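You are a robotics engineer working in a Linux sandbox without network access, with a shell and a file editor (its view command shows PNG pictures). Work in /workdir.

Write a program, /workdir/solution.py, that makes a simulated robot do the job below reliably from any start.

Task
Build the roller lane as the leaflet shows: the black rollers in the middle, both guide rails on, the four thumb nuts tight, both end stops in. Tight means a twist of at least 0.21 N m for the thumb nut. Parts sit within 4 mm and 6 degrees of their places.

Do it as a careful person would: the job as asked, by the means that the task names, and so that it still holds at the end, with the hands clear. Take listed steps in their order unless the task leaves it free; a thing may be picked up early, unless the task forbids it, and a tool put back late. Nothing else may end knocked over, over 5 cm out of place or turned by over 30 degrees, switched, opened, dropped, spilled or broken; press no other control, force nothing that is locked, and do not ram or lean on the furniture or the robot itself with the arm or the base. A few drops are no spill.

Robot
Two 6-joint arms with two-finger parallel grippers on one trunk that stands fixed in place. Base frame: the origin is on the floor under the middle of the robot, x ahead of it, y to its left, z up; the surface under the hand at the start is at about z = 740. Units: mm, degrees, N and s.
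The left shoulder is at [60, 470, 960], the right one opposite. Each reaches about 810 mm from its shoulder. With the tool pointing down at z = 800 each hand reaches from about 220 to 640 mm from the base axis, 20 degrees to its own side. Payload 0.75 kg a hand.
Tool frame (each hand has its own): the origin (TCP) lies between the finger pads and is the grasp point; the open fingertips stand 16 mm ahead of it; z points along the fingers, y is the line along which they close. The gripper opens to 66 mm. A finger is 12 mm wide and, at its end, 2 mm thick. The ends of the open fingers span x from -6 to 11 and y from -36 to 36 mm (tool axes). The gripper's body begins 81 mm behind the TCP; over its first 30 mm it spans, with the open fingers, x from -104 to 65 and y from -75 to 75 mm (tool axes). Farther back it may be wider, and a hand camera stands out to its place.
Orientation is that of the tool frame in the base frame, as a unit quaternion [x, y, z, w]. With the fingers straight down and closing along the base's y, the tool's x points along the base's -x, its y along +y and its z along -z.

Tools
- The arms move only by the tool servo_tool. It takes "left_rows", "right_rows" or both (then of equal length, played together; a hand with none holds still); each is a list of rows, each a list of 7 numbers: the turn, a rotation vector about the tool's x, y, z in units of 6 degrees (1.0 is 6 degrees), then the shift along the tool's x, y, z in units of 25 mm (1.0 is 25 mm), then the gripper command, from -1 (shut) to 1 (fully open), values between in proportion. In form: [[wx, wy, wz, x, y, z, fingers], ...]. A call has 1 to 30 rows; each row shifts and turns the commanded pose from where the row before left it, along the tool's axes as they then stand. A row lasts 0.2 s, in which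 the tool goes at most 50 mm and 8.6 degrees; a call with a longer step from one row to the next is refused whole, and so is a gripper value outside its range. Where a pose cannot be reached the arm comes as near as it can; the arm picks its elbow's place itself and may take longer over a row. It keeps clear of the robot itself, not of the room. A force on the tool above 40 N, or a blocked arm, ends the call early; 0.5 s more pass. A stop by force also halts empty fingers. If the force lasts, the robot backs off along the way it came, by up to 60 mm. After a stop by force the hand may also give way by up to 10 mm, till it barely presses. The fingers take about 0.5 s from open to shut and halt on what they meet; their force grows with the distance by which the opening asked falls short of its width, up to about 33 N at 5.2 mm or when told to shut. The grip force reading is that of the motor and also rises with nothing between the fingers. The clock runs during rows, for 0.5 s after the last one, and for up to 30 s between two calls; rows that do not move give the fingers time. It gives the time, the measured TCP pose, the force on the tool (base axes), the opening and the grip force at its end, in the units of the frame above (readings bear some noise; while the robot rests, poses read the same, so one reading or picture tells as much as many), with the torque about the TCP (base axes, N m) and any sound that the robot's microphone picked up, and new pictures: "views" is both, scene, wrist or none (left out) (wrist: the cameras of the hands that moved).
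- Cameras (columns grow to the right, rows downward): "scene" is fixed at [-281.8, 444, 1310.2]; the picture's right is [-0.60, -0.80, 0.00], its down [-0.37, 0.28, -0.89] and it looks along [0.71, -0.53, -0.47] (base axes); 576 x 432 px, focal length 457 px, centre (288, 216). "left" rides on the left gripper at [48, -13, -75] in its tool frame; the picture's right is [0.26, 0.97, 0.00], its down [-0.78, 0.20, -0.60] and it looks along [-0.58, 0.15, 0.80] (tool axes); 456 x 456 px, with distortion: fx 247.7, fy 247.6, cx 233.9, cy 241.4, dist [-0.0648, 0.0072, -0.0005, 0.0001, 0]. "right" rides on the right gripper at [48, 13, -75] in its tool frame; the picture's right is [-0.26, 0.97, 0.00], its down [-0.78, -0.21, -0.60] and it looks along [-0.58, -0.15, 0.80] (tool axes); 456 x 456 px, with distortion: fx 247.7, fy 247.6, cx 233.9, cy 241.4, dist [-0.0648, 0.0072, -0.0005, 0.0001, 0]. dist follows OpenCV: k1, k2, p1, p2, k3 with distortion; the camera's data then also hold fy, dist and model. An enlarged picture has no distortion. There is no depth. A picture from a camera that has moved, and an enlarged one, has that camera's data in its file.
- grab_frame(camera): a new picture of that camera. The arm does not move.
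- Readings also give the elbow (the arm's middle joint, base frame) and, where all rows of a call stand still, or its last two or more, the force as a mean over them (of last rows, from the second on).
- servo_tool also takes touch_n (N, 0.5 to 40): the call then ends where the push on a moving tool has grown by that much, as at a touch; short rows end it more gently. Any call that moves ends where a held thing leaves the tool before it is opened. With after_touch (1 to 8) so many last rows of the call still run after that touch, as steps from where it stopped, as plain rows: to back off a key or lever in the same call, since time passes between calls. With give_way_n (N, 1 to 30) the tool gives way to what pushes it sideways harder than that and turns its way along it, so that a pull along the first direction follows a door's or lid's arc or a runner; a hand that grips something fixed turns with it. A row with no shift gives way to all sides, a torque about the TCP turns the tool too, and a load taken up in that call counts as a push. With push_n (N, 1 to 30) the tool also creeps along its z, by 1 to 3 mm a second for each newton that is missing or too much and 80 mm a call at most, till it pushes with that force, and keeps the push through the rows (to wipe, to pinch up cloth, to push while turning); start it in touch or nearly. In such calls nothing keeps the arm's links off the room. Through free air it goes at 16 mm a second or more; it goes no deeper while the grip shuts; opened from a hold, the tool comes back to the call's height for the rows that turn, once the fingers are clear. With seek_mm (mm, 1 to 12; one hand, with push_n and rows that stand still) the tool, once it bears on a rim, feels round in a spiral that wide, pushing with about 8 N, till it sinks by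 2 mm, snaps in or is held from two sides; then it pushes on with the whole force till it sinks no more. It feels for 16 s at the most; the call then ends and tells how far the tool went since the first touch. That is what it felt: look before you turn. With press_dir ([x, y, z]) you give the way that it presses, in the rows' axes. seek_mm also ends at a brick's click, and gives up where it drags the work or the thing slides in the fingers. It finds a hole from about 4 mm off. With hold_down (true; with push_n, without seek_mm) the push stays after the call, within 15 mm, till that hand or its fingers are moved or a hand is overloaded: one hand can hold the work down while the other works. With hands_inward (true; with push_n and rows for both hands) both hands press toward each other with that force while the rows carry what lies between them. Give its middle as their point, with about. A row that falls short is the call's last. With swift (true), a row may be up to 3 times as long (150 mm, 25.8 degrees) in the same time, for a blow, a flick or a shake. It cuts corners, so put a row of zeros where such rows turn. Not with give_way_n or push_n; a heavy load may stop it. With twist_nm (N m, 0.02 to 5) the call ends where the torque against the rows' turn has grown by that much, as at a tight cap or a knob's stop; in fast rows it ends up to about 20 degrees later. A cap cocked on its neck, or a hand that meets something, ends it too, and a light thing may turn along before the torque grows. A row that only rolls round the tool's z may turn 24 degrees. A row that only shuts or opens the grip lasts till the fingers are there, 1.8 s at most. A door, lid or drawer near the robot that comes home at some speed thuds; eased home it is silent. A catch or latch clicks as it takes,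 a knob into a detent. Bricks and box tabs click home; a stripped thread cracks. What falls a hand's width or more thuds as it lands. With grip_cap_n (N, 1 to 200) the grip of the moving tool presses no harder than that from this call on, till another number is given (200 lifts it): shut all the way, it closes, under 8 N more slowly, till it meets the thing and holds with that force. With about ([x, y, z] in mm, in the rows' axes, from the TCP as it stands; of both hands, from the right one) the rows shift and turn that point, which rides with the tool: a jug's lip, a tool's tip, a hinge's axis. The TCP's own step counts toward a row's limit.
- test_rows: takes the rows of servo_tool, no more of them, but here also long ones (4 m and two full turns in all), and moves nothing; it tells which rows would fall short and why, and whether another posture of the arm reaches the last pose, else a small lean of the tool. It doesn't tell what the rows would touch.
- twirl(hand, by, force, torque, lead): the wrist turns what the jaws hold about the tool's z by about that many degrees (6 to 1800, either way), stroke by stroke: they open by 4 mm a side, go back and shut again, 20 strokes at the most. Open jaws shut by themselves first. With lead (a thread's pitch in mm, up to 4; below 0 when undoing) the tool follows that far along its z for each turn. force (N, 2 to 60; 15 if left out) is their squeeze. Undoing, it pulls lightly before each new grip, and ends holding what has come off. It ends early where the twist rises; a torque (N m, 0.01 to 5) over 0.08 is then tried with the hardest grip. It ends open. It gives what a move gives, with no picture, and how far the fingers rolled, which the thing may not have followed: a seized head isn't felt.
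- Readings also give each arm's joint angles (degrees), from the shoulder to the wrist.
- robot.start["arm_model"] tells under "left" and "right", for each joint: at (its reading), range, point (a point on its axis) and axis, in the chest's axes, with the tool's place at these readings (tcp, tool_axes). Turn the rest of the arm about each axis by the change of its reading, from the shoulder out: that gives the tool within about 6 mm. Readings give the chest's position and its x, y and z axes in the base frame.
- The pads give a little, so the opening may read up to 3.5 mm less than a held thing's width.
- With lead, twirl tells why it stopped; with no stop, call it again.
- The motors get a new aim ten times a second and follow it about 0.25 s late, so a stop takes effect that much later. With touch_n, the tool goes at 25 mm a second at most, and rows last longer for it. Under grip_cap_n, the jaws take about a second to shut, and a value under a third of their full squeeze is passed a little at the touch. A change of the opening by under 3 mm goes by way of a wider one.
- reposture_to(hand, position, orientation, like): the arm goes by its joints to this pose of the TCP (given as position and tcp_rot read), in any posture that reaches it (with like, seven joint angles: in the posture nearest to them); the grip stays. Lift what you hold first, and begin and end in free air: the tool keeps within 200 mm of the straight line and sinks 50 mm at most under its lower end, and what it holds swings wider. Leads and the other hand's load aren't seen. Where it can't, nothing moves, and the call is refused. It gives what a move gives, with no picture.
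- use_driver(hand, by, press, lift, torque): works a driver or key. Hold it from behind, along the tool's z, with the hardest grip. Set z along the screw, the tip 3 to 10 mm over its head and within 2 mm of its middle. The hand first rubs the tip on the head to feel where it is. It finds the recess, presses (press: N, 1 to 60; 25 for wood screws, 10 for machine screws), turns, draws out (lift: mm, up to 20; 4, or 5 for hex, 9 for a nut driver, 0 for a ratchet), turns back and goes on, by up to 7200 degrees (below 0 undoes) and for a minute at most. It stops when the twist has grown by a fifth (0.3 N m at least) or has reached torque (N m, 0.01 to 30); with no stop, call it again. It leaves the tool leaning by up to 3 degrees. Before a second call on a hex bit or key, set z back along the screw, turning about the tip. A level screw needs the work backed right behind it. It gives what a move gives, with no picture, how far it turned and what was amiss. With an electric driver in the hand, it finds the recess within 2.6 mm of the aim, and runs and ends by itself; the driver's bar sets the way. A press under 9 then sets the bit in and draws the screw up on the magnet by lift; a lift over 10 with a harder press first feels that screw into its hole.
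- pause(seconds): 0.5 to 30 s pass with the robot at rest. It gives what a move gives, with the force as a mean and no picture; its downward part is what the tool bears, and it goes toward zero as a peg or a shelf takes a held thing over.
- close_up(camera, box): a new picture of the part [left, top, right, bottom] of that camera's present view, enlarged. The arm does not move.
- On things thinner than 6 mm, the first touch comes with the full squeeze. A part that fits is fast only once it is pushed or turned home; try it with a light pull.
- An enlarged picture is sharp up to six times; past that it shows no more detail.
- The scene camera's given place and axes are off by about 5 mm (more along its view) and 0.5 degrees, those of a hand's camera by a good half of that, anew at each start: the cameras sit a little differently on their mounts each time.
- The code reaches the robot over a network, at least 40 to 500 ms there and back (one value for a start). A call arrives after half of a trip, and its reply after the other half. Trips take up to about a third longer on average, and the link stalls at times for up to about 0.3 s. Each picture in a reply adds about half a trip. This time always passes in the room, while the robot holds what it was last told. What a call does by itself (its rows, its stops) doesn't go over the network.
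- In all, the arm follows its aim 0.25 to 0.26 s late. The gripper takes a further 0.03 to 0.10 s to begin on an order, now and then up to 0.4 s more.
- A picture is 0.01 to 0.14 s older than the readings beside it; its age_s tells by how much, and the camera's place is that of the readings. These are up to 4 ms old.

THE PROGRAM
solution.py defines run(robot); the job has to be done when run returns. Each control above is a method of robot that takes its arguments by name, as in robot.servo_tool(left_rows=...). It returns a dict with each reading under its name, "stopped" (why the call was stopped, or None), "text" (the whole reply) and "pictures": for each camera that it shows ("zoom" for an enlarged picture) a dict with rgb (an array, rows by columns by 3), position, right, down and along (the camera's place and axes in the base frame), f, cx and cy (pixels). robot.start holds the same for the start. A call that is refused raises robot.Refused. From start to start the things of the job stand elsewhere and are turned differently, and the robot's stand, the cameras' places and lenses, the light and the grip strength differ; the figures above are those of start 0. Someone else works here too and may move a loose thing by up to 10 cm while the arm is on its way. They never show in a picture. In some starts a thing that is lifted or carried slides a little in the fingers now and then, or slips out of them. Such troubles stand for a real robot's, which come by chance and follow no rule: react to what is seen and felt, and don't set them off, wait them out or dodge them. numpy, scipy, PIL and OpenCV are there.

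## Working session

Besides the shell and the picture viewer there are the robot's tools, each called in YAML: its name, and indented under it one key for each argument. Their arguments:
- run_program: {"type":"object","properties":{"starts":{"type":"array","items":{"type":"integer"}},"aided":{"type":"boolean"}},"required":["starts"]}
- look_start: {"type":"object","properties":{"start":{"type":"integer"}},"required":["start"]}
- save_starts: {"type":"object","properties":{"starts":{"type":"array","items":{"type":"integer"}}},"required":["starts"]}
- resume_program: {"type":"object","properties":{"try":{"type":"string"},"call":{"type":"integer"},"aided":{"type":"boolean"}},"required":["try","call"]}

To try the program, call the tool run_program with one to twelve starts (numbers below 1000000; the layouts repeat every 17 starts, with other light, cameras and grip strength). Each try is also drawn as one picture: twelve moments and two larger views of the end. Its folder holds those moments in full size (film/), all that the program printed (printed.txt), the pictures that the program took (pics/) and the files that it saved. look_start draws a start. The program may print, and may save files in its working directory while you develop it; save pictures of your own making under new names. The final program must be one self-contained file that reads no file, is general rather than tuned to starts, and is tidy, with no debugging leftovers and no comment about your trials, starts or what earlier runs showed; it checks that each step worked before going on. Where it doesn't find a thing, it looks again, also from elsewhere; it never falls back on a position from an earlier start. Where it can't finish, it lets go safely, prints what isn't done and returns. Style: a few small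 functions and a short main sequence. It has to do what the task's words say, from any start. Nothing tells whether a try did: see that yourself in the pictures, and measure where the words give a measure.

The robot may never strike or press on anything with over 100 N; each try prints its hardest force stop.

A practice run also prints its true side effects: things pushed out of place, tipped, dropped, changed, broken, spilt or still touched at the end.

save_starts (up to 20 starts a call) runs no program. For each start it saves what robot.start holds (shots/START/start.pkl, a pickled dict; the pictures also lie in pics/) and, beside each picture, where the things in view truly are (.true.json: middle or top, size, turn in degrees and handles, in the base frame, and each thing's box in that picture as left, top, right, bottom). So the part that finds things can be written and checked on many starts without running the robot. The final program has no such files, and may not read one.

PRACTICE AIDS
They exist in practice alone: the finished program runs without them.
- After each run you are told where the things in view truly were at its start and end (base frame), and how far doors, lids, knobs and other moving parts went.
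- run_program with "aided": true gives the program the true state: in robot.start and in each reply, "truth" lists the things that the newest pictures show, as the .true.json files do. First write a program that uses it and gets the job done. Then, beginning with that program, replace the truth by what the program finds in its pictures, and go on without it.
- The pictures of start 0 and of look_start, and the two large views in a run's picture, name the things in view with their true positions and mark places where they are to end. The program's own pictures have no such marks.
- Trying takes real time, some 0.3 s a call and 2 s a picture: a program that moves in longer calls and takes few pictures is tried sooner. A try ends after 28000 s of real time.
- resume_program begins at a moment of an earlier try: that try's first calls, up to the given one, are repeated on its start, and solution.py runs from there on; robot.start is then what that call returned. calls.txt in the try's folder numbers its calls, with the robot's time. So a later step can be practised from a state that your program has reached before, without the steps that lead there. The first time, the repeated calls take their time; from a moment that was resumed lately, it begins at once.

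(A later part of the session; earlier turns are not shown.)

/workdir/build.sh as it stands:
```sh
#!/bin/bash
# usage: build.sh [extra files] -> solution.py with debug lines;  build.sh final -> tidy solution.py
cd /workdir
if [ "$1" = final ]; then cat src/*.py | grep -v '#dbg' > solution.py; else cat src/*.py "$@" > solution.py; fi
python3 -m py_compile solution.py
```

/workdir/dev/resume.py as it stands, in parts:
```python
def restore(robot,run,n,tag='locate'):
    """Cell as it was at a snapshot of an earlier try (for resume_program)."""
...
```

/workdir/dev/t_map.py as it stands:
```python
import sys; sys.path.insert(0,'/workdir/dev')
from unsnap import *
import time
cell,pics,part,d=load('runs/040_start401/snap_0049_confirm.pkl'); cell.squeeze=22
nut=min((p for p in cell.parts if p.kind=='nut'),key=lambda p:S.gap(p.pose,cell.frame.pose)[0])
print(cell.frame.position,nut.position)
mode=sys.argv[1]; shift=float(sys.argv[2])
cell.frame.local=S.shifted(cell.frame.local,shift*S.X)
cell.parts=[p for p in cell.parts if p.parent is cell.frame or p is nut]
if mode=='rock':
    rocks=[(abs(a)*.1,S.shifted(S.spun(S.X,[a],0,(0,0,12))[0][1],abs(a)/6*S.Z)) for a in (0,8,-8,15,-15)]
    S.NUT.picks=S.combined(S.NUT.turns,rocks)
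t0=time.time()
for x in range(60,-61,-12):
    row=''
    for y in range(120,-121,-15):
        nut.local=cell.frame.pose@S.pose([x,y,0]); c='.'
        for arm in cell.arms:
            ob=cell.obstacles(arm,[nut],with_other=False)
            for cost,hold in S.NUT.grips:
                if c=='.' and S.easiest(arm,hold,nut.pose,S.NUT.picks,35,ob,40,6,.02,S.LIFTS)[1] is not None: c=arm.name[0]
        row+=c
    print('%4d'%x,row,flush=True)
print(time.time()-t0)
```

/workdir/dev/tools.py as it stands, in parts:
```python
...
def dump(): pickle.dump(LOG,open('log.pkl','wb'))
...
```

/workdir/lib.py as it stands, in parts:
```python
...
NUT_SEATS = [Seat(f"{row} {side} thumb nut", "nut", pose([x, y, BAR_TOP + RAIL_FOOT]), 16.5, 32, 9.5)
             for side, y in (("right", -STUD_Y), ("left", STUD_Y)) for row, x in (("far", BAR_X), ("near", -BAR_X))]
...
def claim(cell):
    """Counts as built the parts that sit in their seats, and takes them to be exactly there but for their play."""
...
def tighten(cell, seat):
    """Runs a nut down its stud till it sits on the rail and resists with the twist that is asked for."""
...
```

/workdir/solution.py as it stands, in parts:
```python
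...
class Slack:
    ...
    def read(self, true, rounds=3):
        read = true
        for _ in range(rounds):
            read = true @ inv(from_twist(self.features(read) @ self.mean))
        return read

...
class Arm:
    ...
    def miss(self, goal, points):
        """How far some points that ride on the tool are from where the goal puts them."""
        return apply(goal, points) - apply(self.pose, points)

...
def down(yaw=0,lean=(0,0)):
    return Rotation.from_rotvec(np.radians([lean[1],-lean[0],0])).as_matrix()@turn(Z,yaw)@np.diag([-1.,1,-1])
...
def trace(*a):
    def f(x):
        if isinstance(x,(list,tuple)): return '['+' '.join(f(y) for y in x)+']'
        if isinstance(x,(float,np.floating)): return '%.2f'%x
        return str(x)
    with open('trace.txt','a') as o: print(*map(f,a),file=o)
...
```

```bash
cd /workdir && cut -c1-170 runs/041_start401/trace.txt | grep -v "down\|travel"; cat > dev/x_wr.py <<'E'

def run(robot):
    cell=restore(robot,'040_start410',660,'locate'); claim(cell); cell.squeeze=22
    try: tighten(cell,NUT_SEATS[2])
    except Exception:
        import traceback; print(traceback.format_exc())
    dump()
E
./build.sh dev/tools.py dev/resume.py dev/x_wr.py
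```

```text
MOVE right nut [514.83 -15.09 740.09] -> table [ -80. -468.    0.] cost 3.83 grip -0.17 15.00 tilt 0.00 call 3
sight nut [ 0.56  0.17 -0.45  0.29  0.16  0.08] [0.85 93] 
sight nut [-0.1  -0.31 -0.46  0.49  0.07 -0.11] [0.73 105] 
gripped nut [-0.4   1.23  0.73 -0.26 -0.13  0.23] 26.50
locate nut [ 0.11 -3.7  -0.77 -1.94 -1.45 -0.1 ] [[0.72 85] [0.98 46] [0.52 48]]
in hand 
locate nut [ 0.04 -1.15 -0.53 -0.12  0.62 -0.03] [[0.91 105] [0.94 109] [0.72 85]]
PLACED table [1.15 -1.53 0.63] 
```

resume_program:
  try: "040_start410"
  call: 660
  aided: true

```text
start 410: the program ran to its end; ended at 1247 s after 8 calls; force stops 0; side effects: none; picture: runs/042_start410/film.png
truly, at the start (base frame, mm): short steel roller middle [378.0, 235.0, 771.0], turned 180.0 degrees; short rubber roller middle [534.0, 235.0, 771.0], turned 180.0 degrees; short rubber roller middle [612.0, 235.0, 771.0], turned 180.0 degrees; short steel roller middle [456.0, 235.0, 771.0], turned 180.0 degrees; guide rail middle [311.0, -87.0, 758.0], turned -91.0 degrees; guide rail middle [398.0, -148.0, 758.0], turned -89.0 degrees; end stop middle [552.0, -440.0, 786.0], turned 0.0 degrees; end stop middle [608.0, -440.0, 786.0], turned 0.0 degrees; thumb nut middle [318.0, -468.0, 749.0], turned 94.0 degrees; thumb nut middle [404.0, -392.0, 755.0], turned -155.0 degrees; thumb nut middle [476.0, -508.0, 749.0], turned -67.0 degrees; thumb nut middle [306.0, -339.0, 749.0], turned 67.0 degrees
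truly, at the end (base frame, mm): short steel roller middle [546.0, 12.0, 794.0], turned -90.0 degrees; short rubber roller middle [545.0, -137.0, 794.0], turned -90.0 degrees; short rubber roller middle [544.0, -63.0, 794.0], turned -90.0 degrees; short steel roller middle [546.0, -212.0, 794.0], turned -90.0 degrees; guide rail middle [455.0, -101.0, 818.0], turned -90.0 degrees; guide rail middle [635.0, -99.0, 818.0], turned -90.0 degrees; end stop middle [552.0, -440.0, 786.0], turned 0.0 degrees; end stop middle [608.0, -440.0, 786.0], turned 0.0 degrees; thumb nut middle [318.0, -468.0, 749.0], turned 94.0 degrees; thumb nut middle [763.0, 57.0, 749.0], turned 25.0 degrees; thumb nut middle [455.0, -250.0, 813.0], turned -97.0 degrees; thumb nut middle [635.0, -250.0, 813.0], turned -89.0 degrees; leaflet middle [865.0, -90.0, 873.0], turned -96.0 degrees
Traceback (most recent call last):
  File "solution.py", line 2316, in run
    try: tighten(cell,NUT_SEATS[2])
         ~~~~~~~^^^^^^^^^^^^^^^^^^^
  File "solution.py", line 2080, in tighten
    height = wrench.inspect(nut)
  File "solution.py", line 2063, in inspect
    raise Trouble("the nut is not seen on its stud")
<run_path>.Trouble: the nut is not seen on its stud
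```

```bash
cd /workdir && cut -c1-170 runs/042_start410/trace.txt | grep -v "down\|travel"
```

```text
WRENCH left 355 65 42.00 call 3
locate nut [-0.02  0.03 -0.78 -0.01 -0.01  0.  ] [[0.06 72] [0.00 49]]
  hunted [-1.7   1.39 19.95 -0.71 -0.12 -0.23] [[0.00 64] [0.00 30]]
  hunted [  1.25   1.95 -33.04  -0.26   2.24   0.11] [[0.00 0] [0.00 0]]
  hunted [  4.81  -4.24 -39.31  -1.29  -2.28   0.54] [[0.00 0] [0.00 0]]
```

```bash
cd /workdir && ./build.sh dev/tools.py && cp solution.py lib.py && rm -rf src_043 && cp -r src src_043 && (nohup python3 dev/t_map.py now 50 > /tmp/map13.txt 2>&1 &)
```

```text
(no output)
```

run_program:
  starts: [511,512,513,514,515,518,520,521,523,529,537,540]
  aided: true

```text
start 511: the program ran to its end; ended at 2442 s after 1173 calls; force stops 0; side effects: none; picture: runs/043_start511/film.png
truly, at the start (base frame, mm): short steel roller middle [428.0, 285.0, 771.0], turned 180.0 degrees; short rubber roller middle [584.0, 285.0, 771.0], turned 180.0 degrees; short rubber roller middle [662.0, 285.0, 771.0], turned 180.0 degrees; short steel roller middle [506.0, 285.0, 771.0], turned 180.0 degrees; guide rail middle [383.0, -40.0, 758.0], turned -93.0 degrees; guide rail middle [453.0, -74.0, 758.0], turned -87.0 degrees; end stop middle [602.0, -390.0, 786.0], turned 0.0 degrees; end stop middle [658.0, -390.0, 786.0], turned 0.0 degrees; thumb nut middle [384.0, -428.0, 749.0], turned 161.0 degrees; thumb nut middle [401.0, -523.0, 749.0], turned -93.0 degrees; thumb nut middle [373.0, -269.0, 749.0], turned -75.0 degrees; thumb nut middle [454.0, -281.0, 749.0], turned -3.0 degrees
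truly, at the end (base frame, mm): short steel roller middle [597.0, 62.0, 794.0], turned -90.0 degrees; short rubber roller middle [595.0, -88.0, 794.0], turned 90.0 degrees; short rubber roller middle [596.0, -12.0, 794.0], turned -90.0 degrees; short steel roller middle [594.0, -163.0, 794.0], turned 90.0 degrees; guide rail middle [684.0, -50.0, 818.0], turned -90.0 degrees; guide rail middle [505.0, -49.0, 818.0], turned -90.0 degrees; end stop middle [595.0, 139.0, 794.0], turned 90.0 degrees; end stop middle [595.0, -240.0, 794.0], turned -90.0 degrees; thumb nut middle [685.0, 100.0, 813.0], turned -127.0 degrees; thumb nut middle [505.0, 100.0, 813.0], turned 45.0 degrees; thumb nut middle [505.0, -200.0, 813.0], turned 133.0 degrees; thumb nut middle [685.0, -200.0, 813.0], turned 20.0 degrees
The roller lane is built.

start 512: the program ran to its end; ended at 1993 s after 1071 calls; force stops 0; side effects: none; picture: runs/043_start512/film.png
truly, at the start (base frame, mm): short steel roller middle [378.0, 235.0, 771.0], turned 180.0 degrees; short rubber roller middle [534.0, 235.0, 771.0], turned 180.0 degrees; short rubber roller middle [612.0, 235.0, 771.0], turned 180.0 degrees; short steel roller middle [456.0, 235.0, 771.0], turned 180.0 degrees; guide rail middle [311.0, -87.0, 758.0], turned -91.0 degrees; guide rail middle [398.0, -148.0, 758.0], turned -89.0 degrees; end stop middle [552.0, -440.0, 786.0], turned 0.0 degrees; end stop middle [608.0, -440.0, 786.0], turned 0.0 degrees; thumb nut middle [318.0, -468.0, 749.0], turned 94.0 degrees; thumb nut middle [404.0, -392.0, 755.0], turned -155.0 degrees; thumb nut middle [476.0, -508.0, 749.0], turned -67.0 degrees; thumb nut middle [306.0, -339.0, 749.0], turned 67.0 degrees
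truly, at the end (base frame, mm): short steel roller middle [545.0, 12.0, 794.0], turned -90.0 degrees; short rubber roller middle [546.0, -138.0, 794.0], turned -90.0 degrees; short rubber roller middle [546.0, -63.0, 794.0], turned -90.0 degrees; short steel roller middle [545.0, -213.0, 794.0], turned 90.0 degrees; guide rail middle [455.0, -100.0, 818.0], turned -90.0 degrees; guide rail middle [635.0, -101.0, 818.0], turned -90.0 degrees; end stop middle [547.0, 90.0, 794.0], turned 90.0 degrees; end stop middle [546.0, -291.0, 794.0], turned -90.0 degrees; thumb nut middle [635.0, -250.0, 813.0], turned -50.0 degrees; thumb nut middle [455.0, -250.0, 813.0], turned 164.0 degrees; thumb nut middle [455.0, 50.0, 813.0], turned -159.0 degrees; thumb nut middle [635.0, 50.0, 813.0], turned -90.0 degrees
The roller lane is built.

start 513: the program ran to its end; ended at 2116 s after 1055 calls; force stops 0; side effects: none; picture: runs/043_start513/film.png
truly, at the start (base frame, mm): short steel roller middle [428.0, 285.0, 771.0], turned -180.0 degrees; short rubber roller middle [584.0, 285.0, 771.0], turned -180.0 degrees; short rubber roller middle [662.0, 285.0, 771.0], turned -180.0 degrees; short steel roller middle [506.0, 285.0, 771.0], turned -180.0 degrees; guide rail middle [375.0, -9.0, 758.0], turned -88.0 degrees; guide rail middle [438.0, -40.0, 758.0], turned -90.0 degrees; end stop middle [602.0, -390.0, 786.0], turned 0.0 degrees; end stop middle [658.0, -390.0, 786.0], turned 0.0 degrees; thumb nut middle [427.0, -429.0, 750.0], turned 72.0 degrees; thumb nut middle [387.0, -487.0, 749.0], turned 6.0 degrees; thumb nut middle [367.0, -393.0, 749.0], turned 129.0 degrees; thumb nut middle [371.0, -229.0, 749.0], turned -173.0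 degrees
truly, at the end (base frame, mm): short steel roller middle [595.0, 62.0, 794.0], turned -90.0 degrees; short rubber roller middle [596.0, -88.0, 794.0], turned 90.0 degrees; short rubber roller middle [596.0, -13.0, 794.0], turned -90.0 degrees; short steel roller middle [593.0, -163.0, 794.0], turned 90.0 degrees; guide rail middle [684.0, -51.0, 818.0], turned -90.0 degrees; guide rail middle [504.0, -51.0, 818.0], turned -90.0 degrees; end stop middle [596.0, 140.0, 794.0], turned 90.0 degrees; end stop middle [596.0, -240.0, 794.0], turned -90.0 degrees; thumb nut middle [505.0, 100.0, 813.0], turned 15.0 degrees; thumb nut middle [505.0, -200.0, 813.0], turned -63.0 degrees; thumb nut middle [685.0, 100.0, 813.0], turned 66.0 degrees; thumb nut middle [685.0, -200.0, 813.0], turned 37.0 degrees
The roller lane is built.

start 514: the program ran to its end; ended at 2081 s after 987 calls; force stops 0; side effects: none; picture: runs/043_start514/film.png
truly, at the start (base frame, mm): short steel roller middle [378.0, 285.0, 771.0], turned 180.0 degrees; short rubber roller middle [534.0, 285.0, 771.0], turned 180.0 degrees; short rubber roller middle [612.0, 285.0, 771.0], turned 180.0 degrees; short steel roller middle [456.0, 285.0, 771.0], turned 180.0 degrees; guide rail middle [324.0, -13.0, 758.0], turned -86.0 degrees; guide rail middle [402.0, -10.0, 758.0], turned -89.0 degrees; end stop middle [552.0, -390.0, 786.0], turned 0.0 degrees; end stop middle [608.0, -390.0, 786.0], turned 0.0 degrees; thumb nut middle [346.0, -221.0, 749.0], turned 175.0 degrees; thumb nut middle [445.0, -506.0, 749.0], turned -55.0 degrees; thumb nut middle [309.0, -378.0, 749.0], turned 74.0 degrees; thumb nut middle [415.0, -353.0, 755.0], turned 119.0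 degrees
truly, at the end (base frame, mm): short steel roller middle [545.0, 62.0, 794.0], turned -90.0 degrees; short rubber roller middle [546.0, -88.0, 794.0], turned 90.0 degrees; short rubber roller middle [544.0, -13.0, 794.0], turned -90.0 degrees; short steel roller middle [545.0, -162.0, 794.0], turned 90.0 degrees; guide rail middle [635.0, -51.0, 818.0], turned -90.0 degrees; guide rail middle [456.0, -51.0, 818.0], turned -90.0 degrees; end stop middle [546.0, 139.0, 794.0], turned 90.0 degrees; end stop middle [545.0, -240.0, 794.0], turned 90.0 degrees; thumb nut middle [635.0, -200.0, 813.0], turned 45.0 degrees; thumb nut middle [455.0, -200.0, 813.0], turned 49.0 degrees; thumb nut middle [635.0, 100.0, 813.0], turned -67.0 degrees; thumb nut middle [455.0, 100.0, 813.0], turned -137.0 degrees
The roller lane is built.

start 515: the program ran to its end; ended at 2130 s after 1020 calls; force stops 0; side effects: none; picture: runs/043_start515/film.png
truly, at the start (base frame, mm): short steel roller middle [328.0, 235.0, 771.0], turned 180.0 degrees; short rubber roller middle [484.0, 235.0, 771.0], turned 180.0 degrees; short rubber roller middle [562.0, 235.0, 771.0], turned 180.0 degrees; short steel roller middle [406.0, 235.0, 771.0], turned 180.0 degrees; guide rail middle [281.0, -141.0, 758.0], turned -86.0 degrees; guide rail middle [355.0, -110.0, 758.0], turned -93.0 degrees; end stop middle [502.0, -440.0, 786.0], turned 0.0 degrees; end stop middle [558.0, -440.0, 786.0], turned 0.0 degrees; thumb nut middle [378.0, -323.0, 749.0], turned -118.0 degrees; thumb nut middle [266.0, -349.0, 749.0], turned -108.0 degrees; thumb nut middle [380.0, -422.0, 755.0], turned 160.0 degrees; thumb nut middle [354.0, -515.0, 749.0], turned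 23.0 degrees; leaflet middle [735.0, -223.0, 873.0], turned -97.0 degrees
truly, at the end (base frame, mm): short steel roller middle [496.0, 12.0, 794.0], turned -90.0 degrees; short rubber roller middle [494.0, -137.0, 794.0], turned -90.0 degrees; short rubber roller middle [494.0, -62.0, 794.0], turned -90.0 degrees; short steel roller middle [495.0, -212.0, 794.0], turned -90.0 degrees; guide rail middle [584.0, -101.0, 818.0], turned 90.0 degrees; guide rail middle [405.0, -99.0, 818.0], turned -90.0 degrees; end stop middle [495.0, 89.0, 794.0], turned 90.0 degrees; end stop middle [494.0, -290.0, 794.0], turned -90.0 degrees; thumb nut middle [405.0, 50.0, 813.0], turned 179.0 degrees; thumb nut middle [585.0, 50.0, 813.0], turned -121.0 degrees; thumb nut middle [585.0, -250.0, 813.0], turned -88.0 degrees; thumb nut middle [405.0, -250.0, 813.0], turned -3.0 degrees
The roller lane is built.

start 518: the program ran to its end; ended at 2367 s after 1169 calls; force stops 0; side effects: none; picture: runs/043_start518/film.png
truly, at the start (base frame, mm): short steel roller middle [378.0, 335.0, 771.0], turned -180.0 degrees; short rubber roller middle [534.0, 335.0, 771.0], turned -180.0 degrees; short rubber roller middle [612.0, 335.0, 771.0], turned -180.0 degrees; short steel roller middle [456.0, 335.0, 771.0], turned -180.0 degrees; guide rail middle [324.0, -85.0, 758.0], turned 95.0 degrees; guide rail middle [387.0, -27.0, 758.0], turned -90.0 degrees; end stop middle [552.0, -340.0, 786.0], turned 0.0 degrees; end stop middle [608.0, -340.0, 786.0], turned 0.0 degrees; thumb nut middle [461.0, -490.0, 749.0], turned 139.0 degrees; thumb nut middle [415.0, -322.0, 755.0], turned 114.0 degrees; thumb nut middle [489.0, -427.0, 749.0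], turned 82.0 degrees; thumb nut middle [514.0, -203.0, 749.0], turned 3.0 degrees
truly, at the end (base frame, mm): short steel roller middle [546.0, 112.0, 794.0], turned 90.0 degrees; short rubber roller middle [546.0, -37.0, 794.0], turned -90.0 degrees; short rubber roller middle [545.0, 38.0, 794.0], turned -90.0 degrees; short steel roller middle [546.0, -113.0, 794.0], turned 90.0 degrees; guide rail middle [455.0, 1.0, 818.0], turned 90.0 degrees; guide rail middle [634.0, -1.0, 818.0], turned -90.0 degrees; end stop middle [546.0, 189.0, 794.0], turned 90.0 degrees; end stop middle [546.0, -190.0, 794.0], turned 90.0 degrees; thumb nut middle [635.0, 150.0, 813.0], turned 44.0 degrees; thumb nut middle [635.0, -150.0, 813.0], turned 39.0 degrees; thumb nut middle [455.0, -150.0, 813.0], turned 47.0 degrees; thumb nut middle [455.0, 150.0, 813.0], turned -165.0 degrees
The roller lane is built.

start 520: the program ran to its end; ended at 2218 s after 985 calls; force stops 0; side effects: none; picture: runs/043_start520/film.png
truly, at the start (base frame, mm): short steel roller middle [378.0, 385.0, 771.0], turned 180.0 degrees; short rubber roller middle [534.0, 385.0, 771.0], turned 180.0 degrees; short rubber roller middle [612.0, 385.0, 771.0], turned 180.0 degrees; short steel roller middle [456.0, 385.0, 771.0], turned 180.0 degrees; guide rail middle [321.0, 41.0, 758.0], turned -88.0 degrees; guide rail middle [394.0, 84.0, 758.0], turned -93.0 degrees; end stop middle [552.0, -290.0, 786.0], turned 0.0 degrees; end stop middle [608.0, -290.0, 786.0], turned 0.0 degrees; thumb nut middle [360.0, -178.0, 749.0], turned 56.0 degrees; thumb nut middle [355.0, -385.0, 749.0], turned -168.0 degrees; thumb nut middle [411.0, -371.0, 749.0], turned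 -97.0 degrees; thumb nut middle [572.0, 55.0, 749.0], turned 23.0 degrees
truly, at the end (base frame, mm): short steel roller middle [546.0, -62.0, 794.0], turned -90.0 degrees; short rubber roller middle [547.0, 13.0, 794.0], turned -90.0 degrees; short rubber roller middle [546.0, 87.0, 794.0], turned -90.0 degrees; short steel roller middle [546.0, 162.0, 794.0], turned 90.0 degrees; guide rail middle [634.0, 49.0, 818.0], turned -90.0 degrees; guide rail middle [455.0, 49.0, 818.0], turned -90.0 degrees; end stop middle [545.0, 240.0, 794.0], turned 90.0 degrees; end stop middle [546.0, -139.0, 794.0], turned -90.0 degrees; thumb nut middle [635.0, -100.0, 813.0], turned -108.0 degrees; thumb nut middle [455.0, -100.0, 813.0], turned 131.0 degrees; thumb nut middle [455.0, 200.0, 813.0], turned -81.0 degrees; thumb nut middle [635.0, 200.0, 813.0], turned 29.0 degrees
The roller lane is built.

start 521: the program ran to its end; ended at 1903 s after 951 calls; force stops 0; side effects: none; picture: runs/043_start521/film.png
truly, at the start (base frame, mm): short steel roller middle [328.0, 285.0, 771.0], turned 180.0 degrees; short rubber roller middle [484.0, 285.0, 771.0], turned 180.0 degrees; short rubber roller middle [562.0, 285.0, 771.0], turned 180.0 degrees; short steel roller middle [406.0, 285.0, 771.0], turned 180.0 degrees; guide rail middle [278.0, -35.0, 758.0], turned -92.0 degrees; guide rail middle [341.0, -44.0, 758.0], turned -87.0 degrees; end stop middle [502.0, -390.0, 786.0], turned 0.0 degrees; end stop middle [558.0, -390.0, 786.0], turned 0.0 degrees; thumb nut middle [381.0, -522.0, 749.0], turned -143.0 degrees; thumb nut middle [362.0, -358.0, 755.0], turned -4.0 degrees; thumb nut middle [277.0, -366.0, 749.0], turned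 -161.0 degrees; thumb nut middle [295.0, -253.0, 749.0], turned -42.0 degrees
truly, at the end (base frame, mm): short steel roller middle [495.0, 62.0, 794.0], turned -90.0 degrees; short rubber roller middle [496.0, -88.0, 794.0], turned -90.0 degrees; short rubber roller middle [496.0, -12.0, 794.0], turned -90.0 degrees; short steel roller middle [496.0, -162.0, 794.0], turned -90.0 degrees; guide rail middle [405.0, -51.0, 818.0], turned -90.0 degrees; guide rail middle [585.0, -50.0, 818.0], turned -90.0 degrees; end stop middle [496.0, 139.0, 794.0], turned 90.0 degrees; end stop middle [496.0, -240.0, 794.0], turned -90.0 degrees; thumb nut middle [405.0, 100.0, 813.0], turned 122.0 degrees; thumb nut middle [405.0, -200.0, 813.0], turned -37.0 degrees; thumb nut middle [585.0, 100.0, 813.0], turned 164.0 degrees; thumb nut middle [585.0, -200.0, 813.0], turned -15.0 degrees
The roller lane is built.

start 523: the program ran to its end; ended at 2331 s after 1074 calls; force stops 0; side effects: none; picture: runs/043_start523/film.png
truly, at the start (base frame, mm): short steel roller middle [428.0, 385.0, 771.0], turned -180.0 degrees; short rubber roller middle [584.0, 385.0, 771.0], turned -180.0 degrees; short rubber roller middle [662.0, 385.0, 771.0], turned -180.0 degrees; short steel roller middle [506.0, 385.0, 771.0], turned -180.0 degrees; guide rail middle [380.0, 90.0, 758.0], turned -80.0 degrees; guide rail middle [463.0, 103.0, 758.0], turned 89.0 degrees; end stop middle [602.0, -290.0, 786.0], turned 0.0 degrees; end stop middle [658.0, -290.0, 786.0], turned 0.0 degrees; thumb nut middle [412.0, -405.0, 749.0], turned -35.0 degrees; thumb nut middle [448.0, -164.0, 749.0], turned -17.0 degrees; thumb nut middle [386.0, -158.0, 749.0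], turned 87.0 degrees; thumb nut middle [594.0, 69.0, 749.0], turned 63.0 degrees
truly, at the end (base frame, mm): short steel roller middle [595.0, -62.0, 794.0], turned 90.0 degrees; short rubber roller middle [595.0, 12.0, 794.0], turned -90.0 degrees; short rubber roller middle [595.0, 87.0, 794.0], turned -90.0 degrees; short steel roller middle [595.0, 163.0, 794.0], turned -90.0 degrees; guide rail middle [684.0, 51.0, 818.0], turned -90.0 degrees; guide rail middle [505.0, 50.0, 818.0], turned 90.0 degrees; end stop middle [595.0, 240.0, 794.0], turned 90.0 degrees; end stop middle [595.0, -140.0, 794.0], turned -90.0 degrees; thumb nut middle [505.0, -100.0, 813.0], turned -42.0 degrees; thumb nut middle [505.0, 200.0, 813.0], turned -69.0 degrees; thumb nut middle [685.0, -100.0, 813.0], turned -35.0 degrees; thumb nut middle [685.0, 200.0, 813.0], turned 63.0 degrees
The roller lane is built.

start 529: the program ran to its end; ended at 2163 s after 1038 calls; force stops 0; side effects: none; picture: runs/043_start529/film.png
truly, at the start (base frame, mm): short steel roller middle [378.0, 235.0, 771.0], turned 180.0 degrees; short rubber roller middle [534.0, 235.0, 771.0], turned 180.0 degrees; short rubber roller middle [612.0, 235.0, 771.0], turned 180.0 degrees; short steel roller middle [456.0, 235.0, 771.0], turned 180.0 degrees; guide rail middle [311.0, -87.0, 758.0], turned -91.0 degrees; guide rail middle [398.0, -148.0, 758.0], turned -89.0 degrees; end stop middle [552.0, -440.0, 786.0], turned 0.0 degrees; end stop middle [608.0, -440.0, 786.0], turned 0.0 degrees; thumb nut middle [318.0, -468.0, 749.0], turned 94.0 degrees; thumb nut middle [404.0, -392.0, 755.0], turned -155.0 degrees; thumb nut middle [476.0, -508.0, 749.0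], turned -67.0 degrees; thumb nut middle [306.0, -339.0, 749.0], turned 67.0 degrees
truly, at the end (base frame, mm): short steel roller middle [547.0, 12.0, 794.0], turned -90.0 degrees; short rubber roller middle [545.0, -137.0, 794.0], turned -90.0 degrees; short rubber roller middle [546.0, -62.0, 794.0], turned -90.0 degrees; short steel roller middle [545.0, -213.0, 794.0], turned 90.0 degrees; guide rail middle [455.0, -100.0, 818.0], turned -90.0 degrees; guide rail middle [635.0, -100.0, 818.0], turned -90.0 degrees; end stop middle [546.0, 89.0, 794.0], turned 90.0 degrees; end stop middle [545.0, -291.0, 794.0], turned -90.0 degrees; thumb nut middle [635.0, -250.0, 813.0], turned -43.0 degrees; thumb nut middle [455.0, -250.0, 813.0], turned 47.0 degrees; thumb nut middle [455.0, 50.0, 813.0], turned -150.0 degrees; thumb nut middle [635.0, 50.0, 813.0], turned -85.0 degrees
The roller lane is built.

start 537: the program ran to its end; ended at 2160 s after 996 calls; force stops 0; side effects: none; picture: runs/043_start537/film.png
truly, at the start (base frame, mm): short steel roller middle [378.0, 385.0, 771.0], turned 180.0 degrees; short rubber roller middle [534.0, 385.0, 771.0], turned 180.0 degrees; short rubber roller middle [612.0, 385.0, 771.0], turned 180.0 degrees; short steel roller middle [456.0, 385.0, 771.0], turned 180.0 degrees; guide rail middle [321.0, 41.0, 758.0], turned -88.0 degrees; guide rail middle [394.0, 84.0, 758.0], turned -93.0 degrees; end stop middle [552.0, -290.0, 786.0], turned 0.0 degrees; end stop middle [608.0, -290.0, 786.0], turned 0.0 degrees; thumb nut middle [360.0, -178.0, 749.0], turned 56.0 degrees; thumb nut middle [355.0, -385.0, 749.0], turned -168.0 degrees; thumb nut middle [411.0, -371.0,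 749.0], turned -97.0 degrees; thumb nut middle [572.0, 55.0, 749.0], turned 23.0 degrees
truly, at the end (base frame, mm): short steel roller middle [543.0, -62.0, 794.0], turned -90.0 degrees; short rubber roller middle [543.0, 13.0, 794.0], turned -90.0 degrees; short rubber roller middle [544.0, 87.0, 794.0], turned -90.0 degrees; short steel roller middle [546.0, 162.0, 794.0], turned 90.0 degrees; guide rail middle [635.0, 49.0, 818.0], turned -90.0 degrees; guide rail middle [455.0, 49.0, 818.0], turned 90.0 degrees; end stop middle [545.0, 239.0, 794.0], turned 90.0 degrees; end stop middle [545.0, -140.0, 794.0], turned -90.0 degrees; thumb nut middle [635.0, -100.0, 813.0], turned -86.0 degrees; thumb nut middle [455.0, 200.0, 813.0], turned -21.0 degrees; thumb nut middle [455.0, -100.0, 813.0], turned -130.0 degrees; thumb nut middle [635.0, 200.0, 813.0], turned 30.0 degrees
The roller lane is built.

start 540: the program ran to its end; ended at 2410 s after 1133 calls; force stops 0; side effects: none; picture: runs/043_start540/film.png
truly, at the start (base frame, mm): short steel roller middle [428.0, 385.0, 771.0], turned -180.0 degrees; short rubber roller middle [584.0, 385.0, 771.0], turned -180.0 degrees; short rubber roller middle [662.0, 385.0, 771.0], turned -180.0 degrees; short steel roller middle [506.0, 385.0, 771.0], turned -180.0 degrees; guide rail middle [380.0, 90.0, 758.0], turned -80.0 degrees; guide rail middle [463.0, 103.0, 758.0], turned 89.0 degrees; end stop middle [602.0, -290.0, 786.0], turned 0.0 degrees; end stop middle [658.0, -290.0, 786.0], turned 0.0 degrees; thumb nut middle [412.0, -405.0, 749.0], turned -35.0 degrees; thumb nut middle [448.0, -164.0, 749.0], turned -17.0 degrees; thumb nut middle [386.0, -158.0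, 749.0], turned 87.0 degrees; thumb nut middle [594.0, 69.0, 749.0], turned 63.0 degrees
truly, at the end (base frame, mm): short steel roller middle [593.0, -62.0, 794.0], turned 90.0 degrees; short rubber roller middle [595.0, 12.0, 794.0], turned -90.0 degrees; short rubber roller middle [596.0, 87.0, 794.0], turned -90.0 degrees; short steel roller middle [596.0, 163.0, 794.0], turned -90.0 degrees; guide rail middle [685.0, 51.0, 818.0], turned -90.0 degrees; guide rail middle [506.0, 51.0, 818.0], turned 90.0 degrees; end stop middle [596.0, 240.0, 794.0], turned 90.0 degrees; end stop middle [594.0, -140.0, 794.0], turned -90.0 degrees; thumb nut middle [505.0, 200.0, 813.0], turned 68.0 degrees; thumb nut middle [505.0, -100.0, 813.0], turned -107.0 degrees; thumb nut middle [685.0, -100.0, 813.0], turned -38.0 degrees; thumb nut middle [685.0, 200.0, 813.0], turned 62.0 degrees
The roller lane is built.
```

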